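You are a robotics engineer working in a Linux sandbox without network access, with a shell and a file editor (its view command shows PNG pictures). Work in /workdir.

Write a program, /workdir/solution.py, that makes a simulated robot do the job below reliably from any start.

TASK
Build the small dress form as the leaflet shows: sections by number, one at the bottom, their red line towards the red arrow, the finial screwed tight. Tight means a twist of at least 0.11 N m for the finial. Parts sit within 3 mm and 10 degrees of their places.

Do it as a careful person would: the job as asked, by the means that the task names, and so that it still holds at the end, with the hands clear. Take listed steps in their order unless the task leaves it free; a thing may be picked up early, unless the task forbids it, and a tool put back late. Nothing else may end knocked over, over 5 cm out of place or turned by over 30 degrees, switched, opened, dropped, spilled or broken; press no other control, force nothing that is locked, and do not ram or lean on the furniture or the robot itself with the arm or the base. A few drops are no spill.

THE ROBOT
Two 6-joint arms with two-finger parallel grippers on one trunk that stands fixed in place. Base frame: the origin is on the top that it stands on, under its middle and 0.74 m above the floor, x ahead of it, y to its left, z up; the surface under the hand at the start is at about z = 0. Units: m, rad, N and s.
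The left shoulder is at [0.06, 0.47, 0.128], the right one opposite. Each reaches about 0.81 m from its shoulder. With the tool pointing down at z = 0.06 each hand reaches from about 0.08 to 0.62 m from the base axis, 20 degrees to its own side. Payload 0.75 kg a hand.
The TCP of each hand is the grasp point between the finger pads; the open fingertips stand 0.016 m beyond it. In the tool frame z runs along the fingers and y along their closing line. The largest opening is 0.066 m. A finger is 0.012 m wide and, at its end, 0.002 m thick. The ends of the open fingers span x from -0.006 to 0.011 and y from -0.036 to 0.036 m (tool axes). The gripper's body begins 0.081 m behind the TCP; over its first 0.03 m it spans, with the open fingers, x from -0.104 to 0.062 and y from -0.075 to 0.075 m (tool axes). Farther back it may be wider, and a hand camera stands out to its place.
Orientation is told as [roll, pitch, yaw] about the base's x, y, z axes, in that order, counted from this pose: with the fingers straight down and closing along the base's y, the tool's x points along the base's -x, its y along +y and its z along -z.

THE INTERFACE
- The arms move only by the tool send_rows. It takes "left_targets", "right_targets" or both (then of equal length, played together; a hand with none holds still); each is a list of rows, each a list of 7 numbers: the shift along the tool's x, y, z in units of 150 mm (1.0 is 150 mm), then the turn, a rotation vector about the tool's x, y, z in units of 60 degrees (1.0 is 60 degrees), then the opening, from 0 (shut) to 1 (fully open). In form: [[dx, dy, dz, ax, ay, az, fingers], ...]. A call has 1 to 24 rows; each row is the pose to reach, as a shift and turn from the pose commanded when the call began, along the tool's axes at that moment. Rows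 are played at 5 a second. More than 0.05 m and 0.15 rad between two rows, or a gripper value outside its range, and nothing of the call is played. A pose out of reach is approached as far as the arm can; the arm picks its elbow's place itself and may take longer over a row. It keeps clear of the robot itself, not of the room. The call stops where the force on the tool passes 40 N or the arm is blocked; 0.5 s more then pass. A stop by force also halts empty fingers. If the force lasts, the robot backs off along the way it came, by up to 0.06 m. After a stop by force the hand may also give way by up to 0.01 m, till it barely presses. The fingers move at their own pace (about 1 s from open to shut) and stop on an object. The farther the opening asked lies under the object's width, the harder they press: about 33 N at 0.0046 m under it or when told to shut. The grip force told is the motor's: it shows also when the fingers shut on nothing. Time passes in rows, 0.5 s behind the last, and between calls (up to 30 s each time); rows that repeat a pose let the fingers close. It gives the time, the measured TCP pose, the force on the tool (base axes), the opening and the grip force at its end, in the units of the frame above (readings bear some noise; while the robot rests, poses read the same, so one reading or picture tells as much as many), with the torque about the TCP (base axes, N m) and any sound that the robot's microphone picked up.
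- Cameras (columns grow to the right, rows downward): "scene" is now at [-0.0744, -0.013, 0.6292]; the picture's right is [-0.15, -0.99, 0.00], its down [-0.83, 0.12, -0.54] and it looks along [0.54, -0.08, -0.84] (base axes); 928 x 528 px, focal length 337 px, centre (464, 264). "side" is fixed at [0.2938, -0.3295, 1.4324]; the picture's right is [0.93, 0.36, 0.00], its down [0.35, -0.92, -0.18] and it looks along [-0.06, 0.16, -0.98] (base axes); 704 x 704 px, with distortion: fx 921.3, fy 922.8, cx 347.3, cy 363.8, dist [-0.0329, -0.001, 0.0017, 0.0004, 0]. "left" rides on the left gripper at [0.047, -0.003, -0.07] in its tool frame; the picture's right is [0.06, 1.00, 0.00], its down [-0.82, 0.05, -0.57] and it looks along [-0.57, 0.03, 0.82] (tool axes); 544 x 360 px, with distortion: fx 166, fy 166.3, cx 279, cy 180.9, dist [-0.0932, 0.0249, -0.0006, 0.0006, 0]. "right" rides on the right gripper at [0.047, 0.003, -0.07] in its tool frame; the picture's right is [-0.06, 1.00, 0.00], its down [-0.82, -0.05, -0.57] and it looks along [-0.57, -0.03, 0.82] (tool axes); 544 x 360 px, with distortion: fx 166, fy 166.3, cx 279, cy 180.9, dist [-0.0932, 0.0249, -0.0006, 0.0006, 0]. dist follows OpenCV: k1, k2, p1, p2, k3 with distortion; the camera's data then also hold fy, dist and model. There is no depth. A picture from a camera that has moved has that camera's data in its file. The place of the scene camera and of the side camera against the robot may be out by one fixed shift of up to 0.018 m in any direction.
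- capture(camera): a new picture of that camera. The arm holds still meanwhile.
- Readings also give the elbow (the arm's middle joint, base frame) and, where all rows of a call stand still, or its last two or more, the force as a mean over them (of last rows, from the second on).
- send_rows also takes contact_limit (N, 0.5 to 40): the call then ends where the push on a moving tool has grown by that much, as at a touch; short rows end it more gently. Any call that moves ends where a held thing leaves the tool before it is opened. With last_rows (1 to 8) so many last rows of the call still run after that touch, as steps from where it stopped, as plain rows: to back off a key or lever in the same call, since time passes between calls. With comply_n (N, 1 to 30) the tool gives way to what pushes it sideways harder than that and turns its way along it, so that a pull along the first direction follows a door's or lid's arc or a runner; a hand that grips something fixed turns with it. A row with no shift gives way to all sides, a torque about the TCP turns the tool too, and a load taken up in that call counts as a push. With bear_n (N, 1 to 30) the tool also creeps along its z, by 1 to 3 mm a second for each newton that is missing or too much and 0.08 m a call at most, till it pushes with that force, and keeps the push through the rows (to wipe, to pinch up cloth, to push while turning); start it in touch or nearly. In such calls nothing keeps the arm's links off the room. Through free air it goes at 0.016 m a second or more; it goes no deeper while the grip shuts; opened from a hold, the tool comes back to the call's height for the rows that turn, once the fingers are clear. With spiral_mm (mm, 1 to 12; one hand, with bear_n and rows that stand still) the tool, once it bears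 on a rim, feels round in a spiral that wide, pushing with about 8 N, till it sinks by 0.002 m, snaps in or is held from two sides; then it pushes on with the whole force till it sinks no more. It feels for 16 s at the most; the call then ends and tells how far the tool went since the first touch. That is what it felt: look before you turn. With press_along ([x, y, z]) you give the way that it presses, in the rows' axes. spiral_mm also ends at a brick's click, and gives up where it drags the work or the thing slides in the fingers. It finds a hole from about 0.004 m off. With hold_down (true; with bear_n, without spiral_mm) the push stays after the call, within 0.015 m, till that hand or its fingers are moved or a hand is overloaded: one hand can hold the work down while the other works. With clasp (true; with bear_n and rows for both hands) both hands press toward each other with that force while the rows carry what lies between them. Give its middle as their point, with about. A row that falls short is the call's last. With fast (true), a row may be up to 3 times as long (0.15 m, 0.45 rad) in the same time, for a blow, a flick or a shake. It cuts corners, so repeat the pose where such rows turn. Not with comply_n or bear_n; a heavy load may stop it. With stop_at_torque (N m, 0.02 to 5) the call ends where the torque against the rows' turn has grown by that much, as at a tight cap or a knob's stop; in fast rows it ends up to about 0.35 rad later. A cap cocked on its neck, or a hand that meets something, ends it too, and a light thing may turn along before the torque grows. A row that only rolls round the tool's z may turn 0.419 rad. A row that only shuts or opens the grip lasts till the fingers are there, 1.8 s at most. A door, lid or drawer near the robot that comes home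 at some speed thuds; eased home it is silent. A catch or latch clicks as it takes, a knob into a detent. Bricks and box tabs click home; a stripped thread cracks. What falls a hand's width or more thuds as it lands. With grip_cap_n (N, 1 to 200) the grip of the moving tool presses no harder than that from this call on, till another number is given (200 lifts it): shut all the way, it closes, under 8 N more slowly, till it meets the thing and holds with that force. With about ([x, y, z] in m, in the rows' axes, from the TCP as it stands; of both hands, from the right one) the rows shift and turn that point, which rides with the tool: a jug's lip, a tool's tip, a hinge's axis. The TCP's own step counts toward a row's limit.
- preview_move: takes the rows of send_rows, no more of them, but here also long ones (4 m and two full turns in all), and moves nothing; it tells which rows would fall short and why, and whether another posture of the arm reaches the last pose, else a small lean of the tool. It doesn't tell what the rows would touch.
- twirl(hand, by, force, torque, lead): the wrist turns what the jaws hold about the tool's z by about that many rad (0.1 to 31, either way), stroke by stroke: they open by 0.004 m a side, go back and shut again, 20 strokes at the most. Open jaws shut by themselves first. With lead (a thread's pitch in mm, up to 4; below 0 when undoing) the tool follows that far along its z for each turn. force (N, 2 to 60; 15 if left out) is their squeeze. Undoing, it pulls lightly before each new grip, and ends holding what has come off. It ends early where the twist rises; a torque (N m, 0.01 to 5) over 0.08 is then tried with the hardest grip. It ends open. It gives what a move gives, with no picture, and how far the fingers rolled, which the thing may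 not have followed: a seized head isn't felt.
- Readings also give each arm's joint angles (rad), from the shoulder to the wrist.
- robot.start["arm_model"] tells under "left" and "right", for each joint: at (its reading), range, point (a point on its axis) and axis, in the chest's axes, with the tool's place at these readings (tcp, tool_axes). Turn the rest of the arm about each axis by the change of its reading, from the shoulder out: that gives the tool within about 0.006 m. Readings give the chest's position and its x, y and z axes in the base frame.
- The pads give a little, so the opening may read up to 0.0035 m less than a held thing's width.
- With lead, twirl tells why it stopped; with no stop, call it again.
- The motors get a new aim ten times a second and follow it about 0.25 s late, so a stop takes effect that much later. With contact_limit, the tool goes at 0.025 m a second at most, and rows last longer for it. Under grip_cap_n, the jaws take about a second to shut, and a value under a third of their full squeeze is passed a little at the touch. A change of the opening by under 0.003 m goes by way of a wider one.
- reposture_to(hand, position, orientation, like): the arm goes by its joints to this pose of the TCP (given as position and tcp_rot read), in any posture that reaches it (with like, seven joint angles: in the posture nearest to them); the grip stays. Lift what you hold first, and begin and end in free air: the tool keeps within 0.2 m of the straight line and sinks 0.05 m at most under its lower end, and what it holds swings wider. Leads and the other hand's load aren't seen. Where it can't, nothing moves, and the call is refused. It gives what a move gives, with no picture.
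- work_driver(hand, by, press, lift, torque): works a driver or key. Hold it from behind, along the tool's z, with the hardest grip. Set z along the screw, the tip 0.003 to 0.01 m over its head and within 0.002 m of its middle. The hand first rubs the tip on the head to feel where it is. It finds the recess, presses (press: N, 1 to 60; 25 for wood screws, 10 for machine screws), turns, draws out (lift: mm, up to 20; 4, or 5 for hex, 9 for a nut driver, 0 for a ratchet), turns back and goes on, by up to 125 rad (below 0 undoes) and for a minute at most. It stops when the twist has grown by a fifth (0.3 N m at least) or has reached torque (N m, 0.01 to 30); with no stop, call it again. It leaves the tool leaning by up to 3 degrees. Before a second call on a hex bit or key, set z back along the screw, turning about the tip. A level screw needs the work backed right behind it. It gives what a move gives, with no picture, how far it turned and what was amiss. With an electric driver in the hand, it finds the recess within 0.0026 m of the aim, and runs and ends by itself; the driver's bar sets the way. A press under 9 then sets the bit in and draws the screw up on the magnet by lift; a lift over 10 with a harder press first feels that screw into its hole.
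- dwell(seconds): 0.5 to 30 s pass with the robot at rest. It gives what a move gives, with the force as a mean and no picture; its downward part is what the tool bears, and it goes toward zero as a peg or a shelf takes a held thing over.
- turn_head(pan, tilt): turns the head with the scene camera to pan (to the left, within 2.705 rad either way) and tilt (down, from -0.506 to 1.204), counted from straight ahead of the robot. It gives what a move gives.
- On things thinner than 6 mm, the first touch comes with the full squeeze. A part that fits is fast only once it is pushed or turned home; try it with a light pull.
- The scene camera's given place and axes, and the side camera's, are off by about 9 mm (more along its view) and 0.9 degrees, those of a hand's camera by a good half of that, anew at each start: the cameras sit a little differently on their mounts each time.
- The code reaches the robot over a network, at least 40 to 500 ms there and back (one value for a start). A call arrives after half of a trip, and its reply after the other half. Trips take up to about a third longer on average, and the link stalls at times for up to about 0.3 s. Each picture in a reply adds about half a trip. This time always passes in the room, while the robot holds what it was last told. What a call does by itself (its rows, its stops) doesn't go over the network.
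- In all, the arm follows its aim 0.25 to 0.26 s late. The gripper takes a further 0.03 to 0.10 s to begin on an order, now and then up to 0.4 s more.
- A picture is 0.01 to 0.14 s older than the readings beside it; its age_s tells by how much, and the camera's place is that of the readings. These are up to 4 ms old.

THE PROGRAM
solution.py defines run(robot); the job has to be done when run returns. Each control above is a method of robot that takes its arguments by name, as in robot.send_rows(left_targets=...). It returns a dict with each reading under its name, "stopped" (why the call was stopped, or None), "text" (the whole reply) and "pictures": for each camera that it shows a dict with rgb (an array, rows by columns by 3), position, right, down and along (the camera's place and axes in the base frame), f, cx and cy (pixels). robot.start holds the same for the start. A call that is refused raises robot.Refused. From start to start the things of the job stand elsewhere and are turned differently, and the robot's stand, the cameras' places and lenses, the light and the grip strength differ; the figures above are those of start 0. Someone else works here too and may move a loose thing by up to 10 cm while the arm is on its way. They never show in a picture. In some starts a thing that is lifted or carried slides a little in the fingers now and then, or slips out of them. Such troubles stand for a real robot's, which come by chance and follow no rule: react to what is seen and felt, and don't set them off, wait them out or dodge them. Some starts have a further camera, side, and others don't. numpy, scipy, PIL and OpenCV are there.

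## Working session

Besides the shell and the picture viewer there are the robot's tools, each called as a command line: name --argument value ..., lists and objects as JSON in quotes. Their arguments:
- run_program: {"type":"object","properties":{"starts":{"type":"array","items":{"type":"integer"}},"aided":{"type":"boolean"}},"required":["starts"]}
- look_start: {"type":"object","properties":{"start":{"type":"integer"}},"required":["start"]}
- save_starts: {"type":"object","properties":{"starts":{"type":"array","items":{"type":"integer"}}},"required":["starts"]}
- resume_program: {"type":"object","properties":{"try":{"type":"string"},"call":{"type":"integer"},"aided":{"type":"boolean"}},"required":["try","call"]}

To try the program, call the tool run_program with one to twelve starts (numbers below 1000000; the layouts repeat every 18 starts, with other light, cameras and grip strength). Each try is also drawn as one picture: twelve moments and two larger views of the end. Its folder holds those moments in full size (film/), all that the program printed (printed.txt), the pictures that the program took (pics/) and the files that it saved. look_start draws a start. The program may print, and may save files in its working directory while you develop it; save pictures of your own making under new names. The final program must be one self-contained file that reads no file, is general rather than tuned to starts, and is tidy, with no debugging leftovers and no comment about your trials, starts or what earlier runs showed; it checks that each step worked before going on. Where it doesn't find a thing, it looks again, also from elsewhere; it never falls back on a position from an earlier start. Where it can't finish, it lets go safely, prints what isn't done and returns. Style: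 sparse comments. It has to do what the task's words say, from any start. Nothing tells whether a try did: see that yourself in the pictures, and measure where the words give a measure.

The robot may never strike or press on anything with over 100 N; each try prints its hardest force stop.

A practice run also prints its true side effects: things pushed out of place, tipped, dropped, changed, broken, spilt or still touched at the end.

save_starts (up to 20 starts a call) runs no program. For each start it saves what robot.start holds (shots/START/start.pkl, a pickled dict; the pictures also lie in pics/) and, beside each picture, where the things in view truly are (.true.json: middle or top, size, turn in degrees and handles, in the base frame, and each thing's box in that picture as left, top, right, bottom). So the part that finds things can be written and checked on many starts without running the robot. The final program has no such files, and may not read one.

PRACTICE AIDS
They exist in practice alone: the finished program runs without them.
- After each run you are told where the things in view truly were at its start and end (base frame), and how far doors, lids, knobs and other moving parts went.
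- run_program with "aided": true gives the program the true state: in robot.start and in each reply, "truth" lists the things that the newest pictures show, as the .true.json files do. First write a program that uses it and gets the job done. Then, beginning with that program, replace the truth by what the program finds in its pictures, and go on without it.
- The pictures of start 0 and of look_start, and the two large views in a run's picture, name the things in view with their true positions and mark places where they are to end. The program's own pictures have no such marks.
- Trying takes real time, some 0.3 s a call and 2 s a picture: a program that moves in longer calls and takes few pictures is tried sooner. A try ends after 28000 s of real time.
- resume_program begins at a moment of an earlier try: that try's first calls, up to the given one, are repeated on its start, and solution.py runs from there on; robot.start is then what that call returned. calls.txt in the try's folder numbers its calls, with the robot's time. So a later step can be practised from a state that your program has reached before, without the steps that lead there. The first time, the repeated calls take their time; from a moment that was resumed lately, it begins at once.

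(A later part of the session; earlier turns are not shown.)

```bash
cd /workdir && cat src/plan.py src/bench.py
```

```text
def block(*spans):
    return np.array(list(itertools.product(*[np.linspace(a, b, int((b - a) / 18) + 2) for a, b in spans]))) / 1000


HAND = np.vstack([block((-20, 20), (-75, 75), (-110, -81)), block((35, 62), (-14, 14), (-100, -73)),
                  block((-105, -88), (-21, 21), (-130, -96)), block((-80, -30), (-21, 21), (-140, -105)),
                  block((-35, 35), (-40, 40), (-190, -120))])
FINGER = np.array([(x, y, z) for z in range(16, -80, -12) for y in (0, 7 - z / 4)
                   for x in (-5 + z / 6, 13 - z / 3.5)]) / 1000


def post(a, b, radius, top):
    """An obstacle: all that lies within a radius of a level segment and below a top."""
    return [*a[:2], *b[:2], radius, top]


def distance(points, posts):
    """From each point to the nearest obstacle."""
    least = np.full(points.shape[:-1], 1.0)
    for ax, ay, bx, by, radius, top in posts:
        x, y, u, v = points[..., 0] - ax, points[..., 1] - ay, bx - ax, by - ay
        share = np.clip((x * u + y * v) / (u * u + v * v + 1e-9), 0, 1)
        least = np.minimum(least, np.maximum(np.hypot(x - share * u, y - share * v) - radius, points[..., 2] - top))
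    return least


def footprint(part, pose):
    points = pose(part.cloud)
    middle = points.mean(0)
    axes = np.linalg.svd((points - middle)[:, :2], full_matrices=False)[2]
    long, short = np.abs((points - middle)[:, :2] @ axes.T).max(0)
    half = axes[0] * max(long - short, 0)
    return post(middle[:2] - half, middle[:2] + half, short + 0.002, points[:, 2].max())


def slope(right, left):
    """The leaflet as obstacles, from the ends of its lower edge."""
    along = unit(np.subtract(left, right))
    back = np.cross(along, Z)
    return [post(right + 0.02 * along + back * depth, left - 0.02 * along + back * depth, 0.03, top)
            for depth, top in zip(np.linspace(0.03, 0.16, 6), np.minimum(np.arange(1, 7) * 0.054, 0.27))]


def pedestal(arm):
    """The room round an arm's own base that the robot keeps its hand out of."""
    return [post(arm.shoulder, arm.shoulder, 0.115, 0.085), post(arm.shoulder, arm.shoulder, 0.065, 0.175)]


def floor(points):
    return np.where((np.abs(points[..., :2]) < BOARD).all(-1), MAT, 0.0)


def hand_points(gap):
    finger = FINGER + Y * gap / 2
    return np.vstack([HAND, finger, finger * [1, -1, 1]])


def off_floor(pose):
    """A hand pose, raised as far as needed for the open fingertips to clear the board and the table."""
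    tips = pose(block((-2, 8.5), (-35, 35), (16, 16)))
    return pose + Z * max((floor(tips) - tips[:, 2]).max() + 0.0005, 0)


def clearance(arm, q, posts, gap=OPEN, carried=None, ground=0.01):
    """The room around the arm for each joint set; the table counts as farther off by ground."""
    elbow, wrist, tcp, _, axes = arm.chain(np.atleast_2d(q))
    cloud = hand_points(gap) if carried is None else np.vstack([hand_points(gap), carried])
    points = np.einsum('kij,nj->kni', axes, cloud) + tcp[:, None]
    links = np.concatenate([np.linspace(elbow, wrist, 10, axis=1), (elbow + arm.shoulder)[:, None] / 2], 1)
    return np.min([distance(points, posts).min(1), (points[..., 2] - floor(points)).min(1) + ground,
                   distance(links, posts).min(1) - 0.04,
                   distance(points, pedestal(arm)).min(1) + 0.015], axis=0)


def passable(arm, poses, posts, gap=OPEN):
    """The least room along a row of nearby poses; below zero where the joints cannot follow it."""
    for read in map(arm.reading_for, poses):
        if arm.slack(read) < 0.03 or distance(read(hand_points(gap)), pedestal(arm)).min() < 0:
            return -1.0
    q = np.array([arm.joints(pose) for pose in poses])
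    return clearance(arm, q, posts, gap).min() if np.abs(np.diff(q, axis=0)).max(initial=0) < 1.5 else -1.0


def route(arm, goal, posts):
    """Joint sets that lead to a true pose with room to spare."""
    start, end = arm.joints(arm.pose), arm.joints(goal)
    carried = arm.load and arm.in_hand(arm.load.cloud)
    room = lambda q: clearance(arm, q, posts, arm.gap, carried, 0.0)
    first, last = room([start, end])
    pace = np.array([0.4, 0.4, 0.35, 0.15, 0.2, 0.1])

    def lifted(pose, rise, pull):
        return arm.joints(pose + (Z * rise + (arm.shoulder - pose.p) * [pull, pull, 0]))

    def shortfall(stops):
        q = np.vstack([np.linspace(a, b, int(norm((b - a) * pace) / 0.015) + 2) for a, b in zip(stops, stops[1:])])
        gone = np.r_[0, np.cumsum(norm(np.diff(q, axis=0) * pace))]
        wanted = np.minimum(np.minimum(first + 0.1 * gone, last + 0.1 * (gone[-1] - gone)) - 0.003, 0.025)
        return (wanted - room(q)).max()

    random = np.random.default_rng(0)
    routes = [[start, end]]
    for _ in range(150):
        a, b = [lifted(pose, random.uniform(0, 0.2), random.uniform(-0.1, 0.5)) for pose in (arm.pose, goal)]
        between = a + (b - a) * random.uniform(0, 1, 6)
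        stops = [[a], [b], [a, b], [between], [a, between, b]][random.integers(5)]
        if all((q > arm.limits[:, 0] + 0.15).all() and (q < arm.limits[:, 1] - 0.15).all()
               and q[2] > arm.crook + 0.35 and q[4] > 0.3 for q in stops):
            routes.append([start, *stops, end])
    best = 0.015, None
    for stops in sorted(routes, key=lambda stops: norm(np.diff(stops, axis=0) * pace).sum()):
        best = min(best, (shortfall(stops), stops), key=lambda b: b[0])
        if best[0] <= 0:
            break
    if best[0] > 0: note('route shortfall', best[0], first, last)  #D
    if best[1] is None:
        raise Trouble(f'there is no free way for the {arm.name} arm')
    shifts = np.linspace(arm.joints(arm.read) - start, arm.joints(arm.reading_for(goal)) - end, len(best[1]))
    return best[1] + shifts
def raised(pose, rise):
    return pose + Z * rise


def apart(a, b):
    """How far two poses differ, a radian counting as 6 cm."""
    return norm((a - b) * np.repeat([1, 0.06], 3))


def alike(part, pose, before):
    """The pose of a part; a round one is turned about its axis to lie as near as it can to an earlier pose."""
    normal = np.cross(before.R[:, 2], pose.R[:, 2])
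    swing = rot(unit(normal) * np.arctan2(norm(normal), before.R[:, 2] @ pose.R[:, 2]))
    return pose if part.digit else Pose(pose.p, swing @ before.R)


class Bench:
    """What stands where, and how the arms get about in it."""

    def __init__(self, robot):
        self.robot = robot
        self.parts = kit()
        self.pole, self.finial = self.parts[0], self.parts[-1]
        self.arms, self.built, self.strays = [], [], []
        self.leaflet = slope([BOARD[0] + 0.03, -0.35, 0], [BOARD[0] + 0.03, 0.35, 0])
        self.base = self.head = self.pan = self.socket = self.holder = None

    def seat(self, part):
        """Where a part belongs."""
        below = self.parts[1:self.parts.index(part)]
        return raised(self.socket, part.height / 2 + (-SOCKET if part is self.pole else sum(p.height for p in below)))

    def posts(self, without=()):
        found = [post(self.base.p - 0.1 * X, self.base.p - 0.04 * X, 0.05, 0.5), *self.leaflet]
        if self.socket:
            mouth = self.socket.p
            found += [post(mouth, mouth, 0.068, mouth[2] - 0.02), post(mouth, mouth, 0.022, mouth[2])]
        if self.holder:
            found.append(post(self.holder.p, self.holder.p, 0.022, MAT + HOLDER))
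        found += [footprint(part, part.pose) for part in self.parts if part.pose and part not in without]
        return found + self.strays

    def route(self, arm, pose):
        others = [post(other.shoulder, other.pose.p, 0.08, 0.7) for other in self.arms if other is not arm]
        return route(arm, pose, self.posts() + others)

    def go(self, arm, pose, **options):
        arm.sweep(self.route(arm, pose), **options)

    def park(self, but=None):
        for arm in self.arms:
            if arm is not but and not arm.parked:
                self.go(arm, arm.home, rest=0)

    def scene(self, pan=0.0):
        turned, self.pan = pan != self.pan, pan
        if turned:
            self.robot.turn_head(pan=pan, tilt=1.1)
        view = View(self.robot.capture(camera='scene')['pictures']['scene'])
        self.base = self.base or find_board(view)
        if self.base:
            view.pose = (self.head or self.base) @ view.told
            fit = fit_board(view) if turned or not self.head else fit_grid(view)
            if fit:
                view.pose, self.head = fit[0], fit[0] @ view.told.inv
        keep_view('scene', view)  #D
        return view

    def find_fixtures(self):
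        for pan in 0.0, 0.7, -0.7:
            view = self.scene(pan)
            if self.head:
                self.socket, self.holder = find_foot(view) or self.socket, find_holder(view) or self.holder
            if self.holder:
                self.pole.pose, self.pole.views = raised(self.holder, POLE / 2), [view]
            if self.socket and self.holder:
                return view

    def begin(self):
        if not self.arms:
            self.find_fixtures()
            if not self.head:
                raise Trouble('the board is not to be seen')
            self.arms = [Arm(self.robot, name, self.base) for name in ('left', 'right')]
            for arm in self.arms:
                arm.look(self.robot.start['pictures'][arm.name])
        self.park()
        view = self.find_fixtures()
        if not view:
            raise Trouble('the foot or the pole is not to be seen')
        edge = find_leaflet(view, 185) or find_leaflet(view, 170) or find_leaflet(view, 155)
        if edge:
            self.leaflet = slope(*edge)
        note('socket', fp(self.socket), 'holder', fp(self.holder), 'leaflet', edge and [fmt(e) for e in edge])  #D
        self.survey(view)
        for arm in self.arms[::-1]:
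            self.park(but=arm)
            self.calibrate(arm)

    def calibrate(self, arm):
        for x, y, z, heading, lean in ((-0.03, 0.32, 0.13, -70, 0), (-0.05, 0.3, 0.13, 90, 0), (-0.03, 0.3, 0.13, 180, 0),
                                       (-0.07, 0.2, 0.12, 90, 45), (-0.07, 0.03, 0.12, 90, 45), (-0.06, 0.03, 0.28, 90, 48)):
            pose = tool([x, y * arm.side, z], -arm.side * heading * DEG, lean * DEG)
            if passable(arm, [pose], self.posts()) > 0.02:
                self.go(arm, pose)
                arm.look(unsure=True)

    def watch_foot(self, view):
        """Follows the foot, and what is built on it, if it has shifted."""
        sights = [(view, lambda eye: foot_edges(eye, bare=False))]
        quality, pose = fit_edges(sights, self.socket, [0.003, 0.003, 0, 0, 0, 0.05])
        if quality < 0.5:
            quality, pose = fit_edges(sights, find_foot(view) or pose, [0.003, 0.003, 0, 0, 0, 0.05])
        if quality > 0.5 and apart(pose, self.socket) > 0.0015:
            note('FOOT MOVED %.2f' % quality, fmt(pose - self.socket), fp(pose), ft('foot'))  #D
            for part in self.built:
                part.pose = pose @ self.socket.inv @ part.pose
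            self.socket = pose

    def survey(self, view):
        """Finds the loose parts that are not, or no longer, where they were thought to be."""
        fixed = self.built + [arm.load for arm in self.arms]
        if self.pole not in fixed and not self.pole.pose:
            self.find_pole(view)
        loose = [part for part in self.parts[1:] if part not in fixed]
        overall = view.pose.p[2] > 0.45
        unsure = [part for part in loose if not part.pose or overall and refit([view], part, part.pose, 0.002)[0] < 0.42]
        strays, self.strays = self.strays, []
        loads = [footprint(arm.load, arm.held) for arm in self.arms if arm.load]
        for part, (quality, pose) in find_parts(view, unsure, self.posts(unsure) + loads).items():
            note('survey', part.name, '%.2f' % quality, fe(part, pose))  #D
            if quality > (0.45 if part.digit else 0.5):
                part.found_at(pose)
                part.views = [view]
                strays = [stray for stray in strays if norm(stray[:2] - pose.p[:2]) > part.reach + 0.03]
        self.strays = find_strays(view, self.posts()) if overall and all(arm.parked for arm in self.arms) else strays
        if self.strays: note('strays', len(self.strays), fmt(self.strays[0][:2]), [p.name for p in loose if not p.pose])  #D

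    def find_pole(self, view):
        quality, pose = fit_edges([(view, pole_edges(0.06, POLE))], self.holder, [0.002, 0.002, 0, 0.02, 0.02, 0])
        note('pole in holder? %.2f' % quality, ft('pole'))  #D
        if quality > 0.4:
            self.pole.pose, self.pole.views = raised(self.holder, POLE / 2), [view]

    def lookouts(self):
        """Views from ever more places."""
        self.park()
        for pan in 0.0, 0.7, -0.7:
            yield self.scene(pan)
        for arm in self.arms:
            for x, y in (0.06, 0.5), (0.08, 0.32), (0.06, 0.14), (-0.15, 0.14), (-0.08, 0.34):
                pose = tool([x, y * arm.side, 0.16], -arm.side * 90 * DEG, -10 * DEG)
                if passable(arm, [pose], self.posts()) > 0.02:
                    self.go(arm, pose)
                    yield arm.look()
            yield self.scene()
            self.park()

    def search(self, part):
        for view in self.lookouts():
            self.survey(view)
            if part.pose:
                return
        part.mirages = []
        raise Trouble(f'the {part.name} is not to be found')

    def inspect(self, arm, part):
        """Has a close look at a part; its pose is None if it is not there."""
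        view, before = arm.look(), part.pose
        LOG['views'][-1]['what'] = ('inspect', part.name)  #D
        part.views = part.views[:1] + part.views[1:][-1:] + [view]
        if part is self.pole:
            _, self.holder = fit_edges([(v, holder_edges) for v in part.views], self.holder, [0.002, 0.002, 0, 0, 0, 0])
            part.pose = raised(self.holder, POLE / 2)
            return
        if not view.fitted:
            arm.steer_by(view, part)
        joint, pose = match(part.views, part, before(part.mark))
        quality, close = refit([view], part, pose or before, 0.002)
        note('inspect', part.name, '%.2f %.2f' % (joint, quality), fe(part, pose), 'own', fe(part, close))  #D
        if pose and quality > 0.35 and norm(close.p - pose.p) < 0.004:
            part.found_at(pose)
            part.pose = alike(part, part.pose, before)
        else:
            part.pose = None
            part.mirages.append(before.p)

    def view_form(self):
        """Views of the form from a hand's camera and from the scene camera."""
        views = []
        arm = min(self.arms, key=lambda arm: norm(arm.pose.p - self.socket.p))
        pose = tool(self.socket.p + [0, 0.08 * arm.side, 0.24], -arm.side * 90 * DEG, 36 * DEG)
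        if passable(arm, [pose], self.posts()) > 0.01:
            self.go(arm, pose)
            views.append(arm.look())
        self.park()
        views.append(self.scene())
        self.watch_foot(views[-1])
        return views

    def seated(self, part):
        """Looks whether a part is in its place, the finial anywhere on its thread, and keeps the books on it."""
        play = THREAD / 2 * (part is self.finial)
        views, seat = self.view_form(), raised(self.seat(part), play)
        LOG['views'][-1]['what'] = LOG['views'][-2]['what'] = ('placed', part.name)  #D
        if part is self.pole:
            quality, pose = fit_edges([(view, pole_edges(0.04, POLE)) for view in views], raised(self.socket, -SOCKET),
                                      [0, 0, 0, 0.02, 0.02, 0])
            pose = pose @ Pose(Z * POLE / 2)
        else:
            quality, pose = fit_edges([(view, part.outline) for view in views], seat, [0.002, 0.002, 0.003, 0, 0, 0.1])
        pose = alike(part, pose, seat)
        miss = pose - seat
        note('PLACED', part.name, '%.2f' % quality, fmt(miss), 'true', fe(part, seat, -1), 'pole', ft('pole'))  #D
        there = quality > (0.24 if part.digit else 0.31) and abs(miss[2]) < 0.005 + play and abs(miss[5]) < 12 * DEG
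        self.built = self.parts[:self.parts.index(part) + there]
        part.pose, self.pole.views = pose if there else None, views
        self.survey(views[-1])
        return there
```

```bash
cd /workdir && sed -n 1,260p src/job.py
```

```text
LEANS = 42, 48, 56
TIGHT = 0.11
FEELS = (0, 0), (0, 0), (1, 0), (-1, 0), (0, 1), (0, -1)


def grasp(part, turn, lean):
    """A hand pose in the part's frame, from angles in degrees."""
    return tool(part.hold, turn * DEG, lean * DEG) @ PAD.inv


def descent(hand):
    """The way down that is square to a hand's closing line."""
    return unit(hand.R[:, 1] * hand.R[2, 1] - Z)


class Job(Bench):
    """The steps of the leaflet."""

    def __init__(self, robot):
        super().__init__(robot)
        self.slack_thread, self.idle_twists, self.blocked = THREAD, [], []

    def room_to_fit(self, arm, part, hand):
        """The least room for a hand on the way down to a part's seat."""
        seat = self.seat(part)
        rise = 0.04 if part is self.pole else self.socket.p[2] - SOCKET + POLE + 0.05 - seat.p[2]
        return passable(arm, [raised(seat @ hand, r) for r in np.linspace(0, rise, 6)], self.posts([part, *self.parts[1:]]))

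    def fitting_grasp(self, arm, part):
        """The turn and lean with which an arm can bring a part to its seat, or None."""
        turn = 180 * (self.socket.inv(arm.shoulder)[0] > 0)
        for lean in [54] if part in (self.pole, self.finial) else LEANS:
            if self.room_to_fit(arm, part, grasp(part, turn, lean)) > 0.012:
                return turn, lean

    def can_pick(self, arm, part, hand, room=0.003):
        poses = [hand, raised(hand, 0.025), hand + descent(hand) * -0.05]
        return (all(apart(hand, other) > 0.02 for other in self.blocked)
                and passable(arm, poses, self.posts([part]), part.gap) > room)

    def free_spots(self, arm, part, axes):
        """Poses in which the part would rest on the board, turned about the vertical from some axes."""
        posts, height = self.posts([part]), MAT - (part.cloud @ axes[2]).min()
        spots = [Pose([x, y * arm.side, height], rot(Z * turn * DEG) @ axes) for x in np.arange(-0.09, 0.1, 0.03)
                 for y in np.arange(-0.06, 0.37, 0.03) for turn in range(-180, 180, 20)]
        best = Pose(self.socket.p + Y * arm.side * 0.15, axes)
        spots.sort(key=lambda spot: norm((spot - best) * [1, 1, 0, 0, 0, 0.12]))
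        return (spot for spot in spots if distance(spot(part.cloud), posts).min() > 0.015)

    def grasps(self, arm, part, pose, leans):
        """The grasps with which an arm can lift a part from a pose, as (turn, hand pose in the part's frame)."""
        sideways = np.arctan2(pose.R[2, 1], pose.R[2, 0]) / DEG
        turns = ((0, 180) if part.digit else (-90, 0, 90, 180) if part is self.pole else
                 (sideways, sideways + 180) if pose.tilt > 10 * DEG else range(0, 360, 15))
        for lean in leans:
            hands = [(turn, grasp(part, turn, lean)) for turn in turns]
            if part is not self.pole:
                hands.sort(key=lambda h: norm(arm.joints(pose @ h[1])[[3, 5]]))
            for turn, hand in hands:
                if self.can_pick(arm, part, pose @ hand):
                    yield turn, hand

    def plans(self, part):
        """Ways to get on with a part, as (action, arm, hand pose in the part's frame, where to take it or None)."""
        arms = sorted(self.arms, key=lambda arm: norm(arm.shoulder - part.pose.p))
        for arm in arms:
            fitting = self.fitting_grasp(arm, part)
            if not fitting:
                continue
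            if part.pose.tilt < 4 * DEG:
                for turn, hand in self.grasps(arm, part, part.pose, sorted({fitting[1], LEANS[-1]})):
                    if turn == fitting[0] or not part.digit:
                        yield self.pick, arm, hand, None
            spots = (spot for spot in self.free_spots(arm, part, self.socket.R)
                     if part is not self.pole and self.can_pick(arm, part, spot @ grasp(part, *fitting), 0.01))
            spots = list(itertools.islice(spots, 12))
            for turn, hand in self.grasps(arm, part, part.pose, (0, 15, -15, 30, -34, 45, -45, 56)):
                swivel = upright(0 * Z, 0 if part.digit else (fitting[0] - turn) * DEG)
                spot = next((spot for spot in spots if self.can_pick(arm, part, spot @ swivel @ hand)), None)
                if spot:
                    yield self.pick, arm, hand, spot @ swivel
        leans = (90, -90, 70, -70, 110, -110) if part.pose.tilt > 0.8 else (0, 15, -15, 30, -34, 45)
        for arm in arms:
            for turn, hand in self.grasps(arm, part, part.pose, leans):
                spot = self.resting_spot(arm, part, hand)
                if spot:
                    yield self.pick, arm, hand, spot
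        if part.digit:
            yield from self.drags(arms[0], part)

    def drags(self, arm, part):
        """Plans to draw a section that no hand can grip into the open, with a fingertip in its hole."""
        posts, points = self.posts([part]), part.pose(part.cloud)
        least = min(distance(points, posts).min(), 0.004) - 0.001
        for length, angle in itertools.product((0.04, 0.07, 0.1), range(0, 360, 30)):
            step = length * rot(Z * angle * DEG)[0]
            if (distance(np.linspace(points, points + step, 6), posts).min() < least
                    or part.pose.p[2] < part.height / 2 + 0.003 and floor(points + step).any()
                    or not all(any(self.grasps(arm, part, part.pose + step * share, (0, 30))) for share in (0.5, 1))):
                continue
            hands = [tool(part.pose(part.mark) - 0.006 * Z, heading * DEG, lean * DEG) @ Pose([corner, 0, 0.016]).inv
                     for lean, corner in ((30, 0.0085), (-30, -0.002)) for heading in range(0, 360, 30)]
            for hand in sorted(hands, key=lambda hand: -hand.R[:, 2] @ step):
                if passable(arm, [raised(hand, 0.05), hand, hand + step, raised(hand + step, 0.05)], posts) > 0:
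                    yield self.drag, arm, part.pose.inv @ hand, part.pose + step

    def resting_spot(self, arm, part, hand):
        """Where a hand can lay a part down: upright if the hand holds it from above, else tipped or on its side."""
        axes = upright(0 * Z, -arm.side * 90 * DEG - np.arctan2(-hand.R[0, 1], hand.R[1, 1])).R
        excess = np.pi - hand.tilt - LEANS[-1] * DEG
        hinge = unit(np.cross(Z, axes @ hand.R[:, 2]))
        if part is self.pole or excess > 12 * DEG and not part.digit:
            axes = rot(hinge * np.pi / 2) @ axes
            axes = rot(Z * (arm.side * np.pi / 2 - np.arctan2(axes[1, 2], axes[0, 2]))) @ axes
        elif excess > 0:
            axes = rot(hinge * excess) @ axes
        spots = (spot for spot in self.free_spots(arm, part, axes) if self.can_pick(arm, part, off_floor(spot @ hand)))
        return max(itertools.islice(spots, 60), default=None,
                   key=lambda spot: min(distance(spot(part.cloud), self.posts([part])).min(), 0.035))

    def fetch(self, part):
        """Takes a part up as it must be held at the pole, setting it down to grip it anew where needed."""
        for _ in range(8):
            if not part.pose:
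                self.search(part)
            before = part.pose
            for action, arm, hand, spot in itertools.islice(self.plans(part), 60):
                self.park(but=arm)
                target = before @ hand
                with contextlib.suppress(Trouble):
                    route = self.route(arm, target + self.approach(part, target) * -0.05)
                    if arm.reaches(route, [target, target + 0.005 * unit(arm.shoulder - target.p), target]):
                        break
                note('rejected', arm.name, 'lean %.0f' % (180 - hand.tilt / DEG))  #D
            else:
                if not self.strays + self.blocked:
                    raise Lost(f'no hand can get at the {part.name}')
                self.strays, self.blocked = [], []
                continue
            note('plan', part.name, fp(part.pose), arm.name, 'lean %.0f' % (180 - hand.tilt / DEG), action.__name__, fp(spot))  #D
            arm.sweep(route)
            self.inspect(arm, part)
            if part.pose and apart(part.pose, before) < 0.012 and self.can_pick(arm, part, part.pose @ hand, -0.002):
                action(arm, part, hand, spot)
                if arm.load:
                    return arm
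        raise Trouble(f'the {part.name} could not be gripped')

    def approach(self, part, target):
        """The way that a hand comes at a part: level at the standing pole, else from above."""
        return unit(target.R[:, 2] * [1, 1, 0]) if part is self.pole and part.pose.tilt < 0.5 else descent(target)

    def pick(self, arm, part, hand, spot):
        target = off_floor(part.pose @ hand)
        way = self.approach(part, target)
        arm.opening = part.gap / OPEN
        self.blocked.append(target)
        for short, within in (0.028, 0.002 if part.digit else 0.004), (0, 0.002):
            stop = target + way * -short
            arm.line(stop, speed=0.04 + short, free=False)
            if norm(arm.torque) > 1.2 or (stop.p - arm.pose.p) @ way > 0.007 + short:
                state(arm, 'blocked', fmt(stop - arm.pose))  #D
                raise Trouble(f'the fingers do not get round the {part.name}')
            arm.settle(stop, within, way=way)
        self.blocked.pop()
        arm.grip(0, grip_cap_n=part.squeeze)
        miss = (part.pose(hand.p) - arm.pose.p) @ target.R
        arm.load, arm.in_hand, arm.first_gap, part.pose = part, hand.inv + miss * [1, 0, 1], arm.gap, None
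        note('gripped %.1f' % (arm.gap * 1e3), fmt(miss), fe(part, arm.held))  #D
        if not arm.holding:
            raise Trouble(f'the grip on the {part.name} failed')
        arm.line(raised(arm.pose, 0.05), speed=0.06, rest=0)
        fault(self, 'lifted', arm, part)  #D
        if spot:
            self.set_down(arm, spot)

    def drag(self, arm, part, hand, spot):
        target, step = part.pose @ hand, (spot.p - part.pose.p) * [1, 1, 0]
        arm.grip(0.001)
        arm.line(raised(target, 0.015), speed=0.06)
        arm.settle(raised(target, 0.015), 0.002)
        part.pose = None
        arm.line(target, target + step, speed=0.025, free=False)
        note('dragged', ft(TN[part.name]), arm.force)  #D
        arm.line(raised(target + step, 0.06))
        arm.grip(OPEN)

    def let_go(self, arm, pose, gap=OPEN):
        arm.grip(gap)
        part, arm.load = arm.load, None
        part.pose, part.last_seen, part.views = pose, pose or part.last_seen, []

    def set_down(self, arm, spot):
        self.survey(self.scene())
        if distance(spot(arm.load.cloud), self.posts()).min() < 0.005:
            raise Trouble(f'the place for the {arm.load.name} is taken')
        target = off_floor(spot @ arm.in_hand.inv)
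        self.go(arm, raised(target, 0.035), rest=1)
        arm.line(raised(target, -0.003), speed=0.04, free=False)
        note('set down', fmt(arm.held - spot), fe(arm.load, arm.held))  #D
        if (arm.pose - target)[2] > 0.008:
            self.strays.append(footprint(arm.load, spot))
            raise Trouble(f'the {arm.load.name} does not come down on the board')
        self.let_go(arm, spot, arm.load.gap)
        arm.line(raised(target, 0.05), rest=0)
        arm.opening = 1.0

    def face(self, arm, part):
        """Counts the turn of a held part that has no front from the side on which the arm stands."""
        turn = np.arctan2(-arm.in_hand.R[1, 0], arm.in_hand.R[1, 1])
        arm.in_hand = arm.in_hand @ upright(0 * Z, turn - self.fitting_grasp(arm, part)[0] * DEG)

    def measure_hold(self, arm):
        """Measures how a part sits in the fingers; gives the scene camera's view."""
        part, own, scene = arm.load, arm.look(), self.scene()
        LOG['views'][-1]['what'] = LOG['views'][-2]['what'] = ('above', part.name); LOG['views'][-1]['held'] = arm.held.p, arm.held.R  #D
        if part is self.pole:
            end, ends = Pose(-Z * POLE / 2), [(own, pole_edges(0, 0.045)), (scene, pole_edges(0.003, 0.045))]
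            quality, seen = fit_held([*ends, (scene, pole_edges(0.08, POLE))], arm.held @ end,
                                     [0.002, 0.004, 0.004, 0.02, 0.02, 0], arm.pose @ PAD, 2)
            seen = seen @ end.inv
        else:
            quality, seen = fit_held([(own, part.outline), (scene, part.outline)], arm.held,
                                     [0.001, 0.003, 0.003, 0.06, 0.02, 0.03], arm.pose @ PAD, 10)
            seen = alike(part, seen, arm.held)
        note('in hand %.2f' % quality, fmt(seen - arm.held), 'err', fe(part, seen), 'gap %.1f' % (arm.gap * 1e3))  #D
        if not arm.holding or quality < 0.22:
            raise Trouble(f'the {part.name} is not to be seen in the fingers')
        arm.in_hand = arm.pose.inv @ seen
        return scene

    def check_hold(self, arm):
        """As measure_hold, and makes sure that the part can still be fitted as it is held."""
        part, scene = arm.load, self.measure_hold(arm)
        self.watch_foot(scene)
        slid = norm((arm.in_hand.inv @ PAD).p - part.hold) > 0.008 or arm.held.tilt > 8 * DEG
        slid |= abs(arm.gap - arm.first_gap) > 0.0018
        if slid and part is not self.pole or self.room_to_fit(arm, part, arm.in_hand.inv) < 0.002:
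            raise Trouble(f'the {part.name} has slipped in the fingers')
        return scene

    def plant(self, arm):
        end = lambda: arm.in_hand @ Pose(-Z * POLE / 2)
        depth = lambda: (self.socket - arm.pose @ end())[2]
        self.go(arm, raised(self.socket, 0.04) @ end().inv, rest=0)
        for x, y in FEELS:
            arm.line(raised(self.socket, 0.025) @ end().inv)
            self.check_hold(arm)
            if arm.held.tilt > 4 * DEG:
                continue
            mouth = self.socket + np.array([x, y, 0]) * 0.0012
            arm.line(raised(mouth, 0.015) @ end().inv, raised(mouth, 0.005) @ end().inv, speed=0.03)
            arm.settle(raised(mouth, 0.004), 0.0008, end())
            arm.line(raised(mouth, -0.01) @ end().inv, speed=0.015, free=False)
            state(arm, 'probe', fmt(arm.pose @ end() - self.socket))  #D
            if depth() > 0.004:
                arm.line(raised(mouth, -SOCKET - 0.005) @ end().inv, speed=0.02, free=False)
                state(arm, 'push', fmt(arm.pose @ end() - self.socket))  #D
                if depth() > SOCKET - 0.007:
                    return
```

```bash
cd /workdir && sed -n 260,480p src/job.py; cat src/x0.py src/x6.py src/x8.py; cat lib.py g.sh sm.sh pc.sh t21.py
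```

```text
                    return
        raise Trouble('the pole does not go into the foot')

    def find_tip(self, views):
        """The pole's upper end; the pole has some play in the foot."""
        foot, top = raised(self.socket, -SOCKET), self.built[-1]
        low = 0.04 if top is self.pole else self.seat(top).p[2] + top.height / 2 + 0.002 - foot.p[2]
        if low > POLE - 0.02:
            return np.r_[top.pose.p[:2], foot.p[2] + POLE]
        quality, pose = fit_edges([(view, pole_edges(low, POLE - 0.002)) for view in views], foot, [0, 0, 0, 0.02, 0.02, 0])
        T = truth('pole')  #D
        if T: note('tip %.2f' % quality, fmt(pose(Z * POLE) - self.socket.p), 'err', fmt(pose(Z * POLE) - (2 * T.p - [-0.05, 0, 0.02])))  #D
        return pose(Z * POLE)

    def thread(self, arm, part, depth):
        """Sets a part over the pole's tip and lowers it by some depth."""
        over = raised(self.socket, POLE - SOCKET + part.height / 2)
        at = lambda rise: raised(over, rise) @ arm.in_hand.inv
        self.go(arm, at(0.012 + part.width / 2))
        for x, y in FEELS:
            view = self.check_hold(arm)
            over.p[:2] = self.find_tip(self.pole.views + [view])[:2] + np.array([x, y]) * 0.002
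            self.pole.views = []
            arm.line(at(0.014), at(0.006), speed=0.05)
            arm.settle(raised(over, 0.005), 0.0008 if part is self.finial else 0.0013, arm.in_hand)
            arm.line(at(-0.012), speed=0.02, free=False)
            note('probe', fmt(arm.held - over), arm.force, fe(part, arm.held))  #D
            if depth > 0.01 and (arm.held - over)[2] < -0.005:
                arm.line(at(-depth - 0.006), speed=0.03, free=False)
                note('probe', fmt(arm.held - over), arm.force, fe(part, arm.held))  #D
            if (arm.held - over)[2] < -depth:
                return
            arm.line(at(0.012 + part.width / 2), speed=0.05)
        raise Trouble(f'the {part.name} does not go onto the pole')

    def stack(self, arm, part):
        self.thread(arm, part, 0.022 if part.height > 0.02 else 0.005)
        seat = self.seat(part)
        for rise in sorted({max((arm.held - seat)[2] - 0.025, 0.007), 0.007}, reverse=True):
            arm.line(raised(seat, rise) @ arm.in_hand.inv, speed=0.06, free=False)
            note('low', fmt(arm.held - raised(seat, rise)), arm.force, fe(part, arm.held))  #D
            if (arm.held - seat)[2] > rise + 0.012:
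                raise Trouble(f'the {part.name} sticks on the pole')
        arm.settle(raised(seat, 0.005), 0.001, arm.in_hand)
        arm.line(raised(seat, -0.003) @ arm.in_hand.inv, speed=0.02, free=False)
        note('seated', fmt(arm.held - seat), arm.force, fe(part, arm.held))  #D

    def back_off(self, arm):
        arm.line(arm.pose + (0.015 * Z - 0.075 * unit(arm.pose.R[:, 2] * [1, 1, 0])), rest=0)

    def fit(self, part):
        if not part.pose and self.seated(part):
            return
        arm = self.fetch(part)
        if not part.digit:
            self.face(arm, part)
        if part is self.pole:
            self.plant(arm)
        elif part is self.finial:
            self.thread(arm, part, 0.003)
            self.slack_thread = THREAD
        else:
            self.stack(arm, part)
        self.let_go(arm, raised(self.seat(part), THREAD * (part is self.finial)))
        self.back_off(arm)
        if not self.seated(part):
            raise Trouble(f'the {part.name} is not in its place')

    def stance(self):
        """The arm that can swing farthest round the finial, its middle heading, and the swing to each side."""
        ball, posts = self.finial.pose(self.finial.hold), self.posts([self.pole, self.finial])
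        for swing, arm in itertools.product(np.array([50, 40, 30, 20]) * DEG, self.arms[::-1]):
            middle = np.arctan2(*(ball - arm.shoulder)[1::-1])
            hands = [tool(ball, middle + angle, 54 * DEG) @ PAD.inv for angle in np.linspace(-swing, swing, 9)]
            if passable(arm, hands, posts) > 0:
                return arm, middle, swing
        raise Lost('no hand can turn the finial')

    def screw(self, offset, turning):
        """Turns the finial till the wrist has twice felt it tight; then two squeezes centre it.

        The grip is meant to slip before the foot turns: it gets harder only where the twist is not felt.
        The last strokes are short so that it slips little.
        """
        arm, middle, reach = self.stance()
        ball = self.seat(self.finial)(self.finial.hold) + offset + 0.001 * Z
        at = lambda angle: tool(ball + Z * self.slack_thread, middle + angle, 54 * DEG) @ PAD.inv
        drift, felt, extra = np.zeros(3), 0, 0

        def swing(end, drift=0 * Z, **options):
            start = wrap(arm.pose.yaw + np.pi - middle)
            poses = [at(angle) + drift * (start - angle) / (2 * reach)
                     for angle in np.linspace(start, end, int(abs(end - start) / 0.125) + 2)[1:]]
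            arm.follow([arm.joints(arm.reading_for(pose)) for pose in poses], **options)

        def regrip(angle, within, hard=False):
            arm.grip(0.042)
            swing(angle, rest=1)
            arm.settle(at(angle), within)
            arm.grip(0, grip_cap_n=200 if hard else 24)
            if abs(arm.gap - self.finial.width) > 0.005:
                raise Trouble('the fingers have missed the finial')

        self.park(but=arm)
        self.go(arm, raised(at(0), 0.035))
        arm.look()
        arm.line(at(0), speed=0.05)
        for _ in range(turning * (int(self.slack_thread / PITCH * np.pi / reach) + 10)):
            loose = self.slack_thread > PITCH * (reach / np.pi + 0.05)
            span = 2 * reach if loose else 36 * DEG
            extra += not loose
            regrip(span - reach, 0.0015, hard=extra > 3)
            self.slack_thread = max(self.slack_thread - PITCH * span / (2 * np.pi), 0)
            try:
                swing(-reach, drift, rest=0, free=False, stop_at_torque=TIGHT + 0.01)
                if len(self.idle_twists) > 5 and arm.torque[2] - np.median(self.idle_twists) > TIGHT:
                    felt += 1
                elif loose:
                    drift, felt = np.clip(drift + 0.5 * (at(-reach).p - arm.pose.p), -0.005, 0.005), 0
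                    self.idle_twists.append(arm.torque[2])
            except Stopped:
                if 'torque' not in str(arm.reply['stopped']):
                    raise
                felt += 1
            note('stroke', _, felt, '%.0f' % (wrap(arm.pose.yaw + np.pi - middle) / DEG), fmt((arm.pose @ PAD).p - ball - Z * self.slack_thread), '%.2f' % (arm.torque[2] - np.median(self.idle_twists or 0)), *[ft(n)[6:-8] for n in ('finial', 'pole', 'foot')], arm.reply[arm.name + '_gripper_force'])  #D
            if felt == 2:
                break
        for angle in 0.8 * reach, -0.8 * reach:
            regrip(angle, 0.0008)
            note('squeeze', fmt((arm.pose @ PAD).p - ball), ft('finial'), ft('pole'))  #D
        arm.grip(OPEN)
        self.back_off(arm)
        return felt == 2 or not turning

    def tighten(self):
        offset, tight = np.zeros(3), False
        for _ in range(5):
            tight = self.screw(offset, not tight)
            if not self.seated(self.finial):
                raise Trouble('the finial has come off')
            miss = self.finial.pose.p - self.seat(self.finial).p
            if miss[2] > 0.0027:
                tight, self.slack_thread = False, miss[2] - 0.002
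            if tight and norm(miss[:2]) < 0.0018:
                return
            offset -= 0.6 * miss * [1, 1, 0]
        raise Lost('the finial is not tight and upright')

    def free_hand(self, arm):
        """Lays what a hand holds on the board; a part that is well down the pole is left to slide home."""
        at_pole = norm((arm.pose.p - self.socket.p)[:2]) < 0.03
        top = self.socket.p[2] + (POLE - SOCKET) * bool(self.built)
        depth = at_pole * (top - arm.held(-Z * arm.load.height / 2)[2]) if arm.load else 0
        if arm.holding and depth < 0.02:
            arm.line(raised(arm.pose, max(depth + 0.03, 0.01)), speed=0.06)
            with contextlib.suppress(Trouble):
                self.measure_hold(arm)
            spot = self.resting_spot(arm, arm.load, arm.in_hand.inv)
            if not spot:
                raise Lost(f'there is no room to lay the {arm.load.name} down')
            return self.set_down(arm, spot)
        if arm.load or arm.opening < 1:
            arm.grip(OPEN)
        if at_pole or arm.load is self.pole:
            self.back_off(arm)
        if arm.pose.p[2] < 0.1:
            arm.line(raised(arm.pose, 0.05))
        arm.load = None

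    def recover(self):
        """Frees the hands and looks how much of the form stands."""
        for arm in self.arms if self.socket else []:
            self.free_hand(arm)
        self.park()
        while self.built and not self.seated(self.built[-1]):
            print(f'The {self.parts[len(self.built)].name} is no longer seen in its place.')

    def advance(self):
        """Takes the next step; tells whether it was the last."""
        if len(self.built) < len(self.parts):
            checkpoint(self, self.parts[len(self.built)].name)  #D
            self.fit(self.parts[len(self.built)])
            return False
        checkpoint(self, 'tighten')  #D
        self.tighten()
        return True

    def persist(self, step):
        """Tries a step till it works, tidying up after each failure."""
        for attempt in range(6):
            try:
                if attempt:
                    self.recover()
                return step()
            except Lost:
                raise
            except Trouble as trouble:
                print(f'Trying again: {trouble}.')
                note('TROUBLE', ft(TN[self.parts[min(len(self.built), 10)].name]))  #D
        raise Lost('it went wrong too often')


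def run(robot):
    robot = Spy(robot)  #D
    job = Job(robot)
    if CP: job = restore(robot, CP); job.begin = lambda: 0  #D
    try:
        job.persist(job.begin)
        if not any(job.persist(job.advance) for _ in range(2 * len(job.parts))):
            raise Lost('the parts do not stay in their places')
        print('The dress form is built and its finial is tight.')
    except (Trouble, robot.Refused) as trouble:
        for _ in range(3):
            with contextlib.suppress(Trouble, robot.Refused):
                job.recover()
                break
        missing = [f'fitting the {part.name}' for part in job.parts if part not in job.built]
        print(f'Stopped because {trouble}. Not done: {", ".join(missing + ["tightening the finial"])}.')
    note('END', *[p.name[:2] + fe(p, job.seat(p), -1) for p in job.parts], ft('foot'))  #D
plain_run = run
def run(robot):
    import traceback
    try: plain_run(robot)
    except Exception: traceback.print_exc(file=__import__('sys').stdout)
    finally: dump(); print(' ' * 2500 + '.')
def run(robot):
    robot = Spy(robot); job = Job(robot); job.begin()
    rng = np.random.default_rng(int(abs(robot.start['left_position'][0]) * 1e4))
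    ks = rng.permutation(7)[:4] + 2
    for n, k in enumerate([*ks, 0]):
        part = job.parts[k]
        try:
            arm = job.fetch(part)
            if k == 0:
                job.go(arm, arm.pose + (job.socket.p - arm.held.p) * [1, 1, 0] * rng.uniform(0.2, 1) + 0.02 * Z, rest=0)
            elif n == 3:
                job.go(arm, raised(job.socket, 0.25) @ arm.in_hand.inv + Y * arm.side * 0.12, rest=0)
            else:
                spot = max(itertools.islice(job.free_spots(arm, part, job.socket.R), 300), key=lambda s: distance(s.p[None], job.posts()).min())
                for h in rng.permutation(12) * 30:
                    P = tool(spot.p + 0.05 * Z, h * DEG, -(112 - (180 - arm.in_hand.tilt / DEG)) * DEG)
                    for up in (0, 0.02, 0.04):
                        if passable(arm, [raised(P, up)], job.posts()) > 0.01: break
                    else: continue
                    job.go(arm, raised(P, up)); break
            job.let_go(arm, None)
            arm.line(raised(arm.pose, 0.03))
            job.park(); v = job.scene()
            job.strays = []; job.strays = find_strays(v, job.posts())
            note('RESULT', part.name, ft(TN[part.name]))
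        except Trouble as t:
            note('RESULT', part.name, t); job.recover()
    checkpoint(job, 'dropped')
    for v in job.lookouts(): pass
def fault(job, where, arm, part): pass
SINK = [0]
plain_off = off_floor
def off_floor(pose):
    return plain_off(pose) + Z * -SINK[0]
def trial(robot):
    job = Job(Spy(robot))
    job.persist(job.begin)
    part = job.parts[8]
    for cap, sink in (16, 0), (16, 2), (7, 0), (7, 2), (200, 0), (200, 2), (16, -2), (7, -2), (16, 0):
        part.squeeze, SINK[0] = cap, sink / 1000
        gaps = []
        try:
            arm = job.fetch(part)
            gaps = [arm.first_gap, arm.gap]
            top = raised(arm.pose, -0.03)
            for k in range(5):
                arm.line(top, raised(top, 0.02), top, raised(top, 0.02), top, speed=0.04)
                gaps.append(arm.gap)
            note('TRIAL', cap, sink, np.round(np.array(gaps) * 1e3, 1), arm.reply[arm.name + '_gripper_force'], fe(part, arm.held))
            SINK[0] = 0
            job.free_hand(arm)
        except Trouble as t:
            note('TRIAL', cap, sink, np.round(np.array(gaps) * 1e3, 1), t)
            SINK[0] = 0
            job.recover()
def run(robot):
    import traceback
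    try: trial(robot)
    except Exception: traceback.print_exc(file=__import__('sys').stdout)
    finally: dump(); print(' ' * 2500 + '.')
import pickle,glob,json,os,sys
for _f in os.environ.get('SRC','base dbg arm kit see plan bench job').split(): exec(compile(open(f'/workdir/src/{_f}.py').read(),f'/workdir/src/{_f}.py','exec'))
np.set_printoptions(precision=2,suppress=True,linewidth=200)
class Fake:
    def __init__(s,n=0): s.start=pickle.load(open(f'/workdir/shots/{n}/start.pkl','rb'))
def load(run,start='*'): return pickle.load(open(glob.glob(f'/workdir/runs/{int(run):03d}_start{start}/log.pkl')[0],'rb'))
def view_of(d):
    v=View(dict(rgb=cv2.imdecode(d['png'],1),right=X,down=Y,along=Z,position=Z,f=d['focal'][0],fy=d['focal'][1],cx=d['centre'][0]+.5,cy=d['centre'][1]+.5,dist=d['dist']),d['gains'])
    v.pose=Pose(*d['pose']); v.d=d; v.name=d['name']; TRUTH.clear(); TRUTH.update(d['truth'])
    if 'hidden' in d: v.hidden=cv2.imdecode(d['hidden'],0)>0
    return v
def save(n,a):
    a=np.clip(a,0,255).astype(np.uint8); cv2.imwrite('/workdir/v/'+n+'.png',np.ascontiguousarray(a[...,::-1]) if a.ndim==3 else a)
def tile(ims,cols):
    ims=[a if a.ndim==3 else np.dstack([a]*3) for a in ims]
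    H=max(a.shape[0] for a in ims);W=max(a.shape[1] for a in ims)
    ims=[np.pad(a,((0,H-a.shape[0]),(0,W-a.shape[1]),(0,0))) for a in ims]
    while len(ims)%cols: ims.append(ims[0]*0)
    return np.vstack([np.hstack(ims[i:i+cols]) for i in range(0,len(ims),cols)])
def plane(v,P,ext,res,ticks=0.01):
    a,b=np.meshgrid(np.arange(ext[0],ext[1],res),np.arange(ext[3],ext[2],-res))
    uv=v.project(P(np.stack([a,b,a*0],-1))).astype(np.float32)
    im=np.clip(cv2.remap(v.rgb,uv[...,0],uv[...,1],cv2.INTER_CUBIC),0,255)
    if ticks:
        m=(np.abs(wrap(a,ticks))<res*.99)&(np.abs(wrap(b,ticks))<res*.99); im[m]=[0,255,255]
        im[(np.abs(a)<res*2)&(np.abs(b)<res*2)]=[255,0,0]
    return im
def crop(v,p,r,size=380,gamma=1,pts=None):
    u=v.project(np.array(p,float)); k=size/(2*r)
    im=cv2.warpAffine(v.rgb,np.array([[k,0,size/2-k*u[0]],[0,k,size/2-k*u[1]]]),(size,size),flags=cv2.INTER_CUBIC)
    im=(np.clip(im,0,255)/255)**gamma*255
    if pts is not None:
        for q in (v.project(pts)-u)*k+size/2:
            if np.abs(q).max()<5000: cv2.circle(im,(int(round(q[0])),int(round(q[1]))),1,(255,0,255),-1)
    return np.ascontiguousarray(im[::-1,::-1]) if v.name!='scene' else im
def job_at(run,start,call):
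    cp=load(run,start)['cp'][call]; f=Fake(0); f.start=dict(f.start,**cp['start']); j=restore(f,cp); TRUTH.update(cp['truth']); return j
def pic(run,start,name,centre):
    d=f'/workdir/runs/{int(run):03d}_start{start}/pics/{name}'
    p=json.load(open(d+'.json')); p['rgb']=cv2.imread(d+'.png')[...,::-1]
    v=View(p); v.name=name.split('_')[1]; v.pose=Pose([-centre[0],-centre[1],0])@v.told
    f=fit_board(v); v.fitted=bool(f)
    if f: v.pose=f[0]
    return v
#!/bin/bash
# g.sh RUN START [from] [to]
grep -v "settle\|look \[\|^ *$" runs/$(printf %03d $1)_start$2/printed.txt | sed -n "/${3:-.}/,/${4:-ZZZZ}/p" | cut -c1-${W:-200}
#!/bin/bash
for d in runs/$(printf %03d $1)_start*; do s=${d##*start}; echo "== $s $(grep -c ' stroke ' $d/printed.txt) strokes; last: $(grep ' stroke ' $d/printed.txt | tail -n +22 | awk '{printf "%s/%s/%s ", $6,$7,$11}') squeezes $(grep -c squeeze $d/printed.txt)"; grep "Trying\|heard\|FOOT\|Stopped\|no longer\|Traceback\|Error\|dragged\|rejected\|shortfall" $d/printed.txt | cut -c1-140 | uniq -c -f3 | head -${N:-8}; done
#!/bin/bash
# pc.sh RUN START from_call to_call : calls with picture names
d=runs/$(printf %03d $1)_start$2
python3 - $d $3 $4 <<'P'
import sys,os
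d,a,b=sys.argv[1],int(sys.argv[2]),int(sys.argv[3])
pics=iter(sorted(f[:-4] for f in os.listdir(d+'/pics') if f.endswith('png') and not f.startswith('000')))
for l in open(d+'/calls.txt'):
    w=l.split(); n=next(pics) if w[3]=='capture' else w[3][:4]
    if a<=int(w[0])<=b: print(w[0],'%.0f'%float(w[1]),n,end='; ')
P
from lib import *
D=pickle.load(open('fin.pkl','rb')); P=kit()[-1]
if len(sys.argv)>1: P=Part('finial',BROWN,eval(sys.argv[1]),hold=20)
cases=[]
for d,k,v,sc in D:
    t=v['truth']['finial']
    if t['tilt']>20 and sc:
        vs=[view_of(sc[0]),view_of(v)]; cases.append((d[5:]+':%d'%k,vs,truth('finial').p))
v9=pic(38,200,'369_right',(.332,0)); v9.pose+=np.array([-.0054,-.0042,0]); cases=cases[1:]+[('038_200',[pic(38,200,'006_scene',(.332,0)),v9],np.array([.171,-.323,.0133]))]
for n,vs,p in cases:
    j,pose=match(vs,P,p)
    out=unit(p*[1,1,0]-np.r_[np.clip(p[:2],0.02-BOARD,BOARD-0.02),0])
    ok=pose.R[:,2]@out>0
    r=pose if ok else pose@Pose(R=DOWN)
    f=lambda vv,q:max(refit(vv,P,q+s*q.R[:,2],0.003)[0] for s in(-.002,0,.002))
    print(n,'OK ' if ok else 'BAD','%.2f'%j,' | '.join('%.2f %.2f'%(f(vv,r),f(vv,r)-f(vv,r@Pose(R=DOWN))) for vv in (vs[:1],vs[1:],vs)),'view angle %.0f'%(np.arccos(unit(vs[1].pose.p-p)@r.R[:,2])/DEG))
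```

```bash
cd /workdir && for r in 022 024 030 031 034 037 038 039; do grep -H "Trying again\|Stopped bec" runs/${r}_start*/printed.txt | sed 's/runs\///; s/\/printed.txt//' | uniq -c | cut -c1-150; done; grep -h "heard" runs/0{22,30,31,34,37,39}_start*/printed.txt | cut -c1-140
```

```text
      2 022_start19:Trying again: the section 7 has slipped in the fingers.
      1 022_start25:Trying again: the section 1 has slipped in the fingers.
      1 022_start25:Trying again: the section 5 has slipped in the fingers.
      1 022_start34:Trying again: the section 1 has slipped in the fingers.
      1 022_start35:Trying again: the right arm stopped short (out of reach).
      1 022_start6:Trying again: the right arm stopped short (stopped in row 23 (right hand): the held thing left the tool; the commanded pose is now 
      1 022_start6:Trying again: the section 7 has slipped in the fingers.
      1 024_start41:Trying again: the right arm stopped short (stopped in row 8 (right hand): the force on the tool passed its limit at 40 N (the read
      1 024_start41:Trying again: the right arm stopped short (stopped in row 7 (right hand): the force on the tool passed its limit at 43 N (the read
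      1 024_start41:Trying again: the right arm stopped short (stopped in row 8 (right hand): the force on the tool passed its limit at 40 N (the read
      1 024_start41:Trying again: the right arm stopped short (stopped in row 7 (right hand): the force on the tool passed its limit at 44 N (the read
      1 024_start41:Trying again: the right arm stopped short (stopped in row 7 (right hand): the force on the tool passed its limit at 41 N (the read
      1 024_start41:Trying again: the right arm stopped short (stopped in row 7 (right hand): the force on the tool passed its limit at 44 N (the read
      1 024_start41:Stopped because it went wrong too often. Not done: fitting the section 1, fitting the section 2, fitting the section 3, fitting th
      1 024_start43:Trying again: the section 5 has slipped in the fingers.
      1 024_start44:Trying again: the right arm stopped short (stopped in row 5 (right hand): the held thing left the tool; the commanded pose is now 
      1 030_start114:Trying again: the spacer does not come down on the board.
      1 030_start114:Trying again: the spacer could not be gripped.
      3 030_start114:Trying again: the spacer is not to be found.
      1 030_start114:Trying again: the spacer sticks on the pole.
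      1 030_start114:Stopped because it went wrong too often. Not done: fitting the spacer, fitting the section 1, fitting the section 2, fitting the 
      1 031_start101:Trying again: the section 3 has slipped in the fingers.
      1 031_start109:Trying again: the grip on the section 1 failed.
      1 031_start109:Stopped because the finial is not tight and upright. Not done: tightening the finial.
      1 031_start115:Trying again: the section 5 has slipped in the fingers.
      1 034_start121:Trying again: the section 1 has slipped in the fingers.
      1 034_start126:Trying again: the grip on the section 2 failed.
      5 034_start126:Trying again: the section 2 is not to be found.
      1 034_start126:Stopped because it went wrong too often. Not done: fitting the section 2, fitting the section 3, fitting the section 4, fitting t
      1 037_start133:Trying again: the section 5 has slipped in the fingers.
      1 037_start133:Trying again: the left arm stopped short (stopped in row 5 (left hand): the held thing left the tool; the commanded pose is now t
      1 038_start200:Trying again: the right arm stopped short (stopped in row 1 (right hand): the held thing left the tool; the commanded pose is now
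      1 038_start200:Trying again: the finial does not come down on the board.
      1 038_start200:Trying again: the finial could not be gripped.
      1 038_start200:Trying again: the finial is not to be found.
      1 038_start200:Trying again: the finial could not be gripped.
      2 038_start200:Trying again: the finial has slipped in the fingers.
      1 038_start200:Stopped because it went wrong too often. Not done: fitting the finial, tightening the finial.
      1 038_start203:Trying again: the pole is not in its place.
      5 038_start203:Trying again: the pole is not to be found.
      1 038_start203:Stopped because it went wrong too often. Not done: fitting the pole, fitting the spacer, fitting the section 1, fitting the secti
      1 038_start204:Trying again: the fingers do not get round the section 1.
      1 038_start206:Trying again: the right arm stopped short (stopped in row 5 (right hand): the held thing left the tool; the commanded pose is now
      1 038_start209:Trying again: the right arm stopped short (stopped in row 8 (right hand): the held thing left the tool; the commanded pose is now
      5 038_start209:Trying again: the spacer is not to be found.
      1 038_start209:Stopped because it went wrong too often. Not done: fitting the spacer, fitting the section 1, fitting the section 2, fitting the 
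      1 039_start209:Trying again: the right arm stopped short (stopped in row 15 (right hand): the held thing left the tool; the commanded pose is no
      5 039_start209:Trying again: the section 7 is not to be found.
      1 039_start209:Stopped because it went wrong too often. Not done: fitting the section 7, fitting the neck piece, fitting the finial, tightening 
      1 039_start214:Trying again: the section 2 has slipped in the fingers.
      1 039_start215:Trying again: the right arm stopped short (out of reach).
 787  1604s v318    >> send_rows {} heard: thud
 266   592s v61    >> send_rows {} heard: thud / stopped in row 15 (right hand): the held thing left the tool; the commanded pose is now the
```

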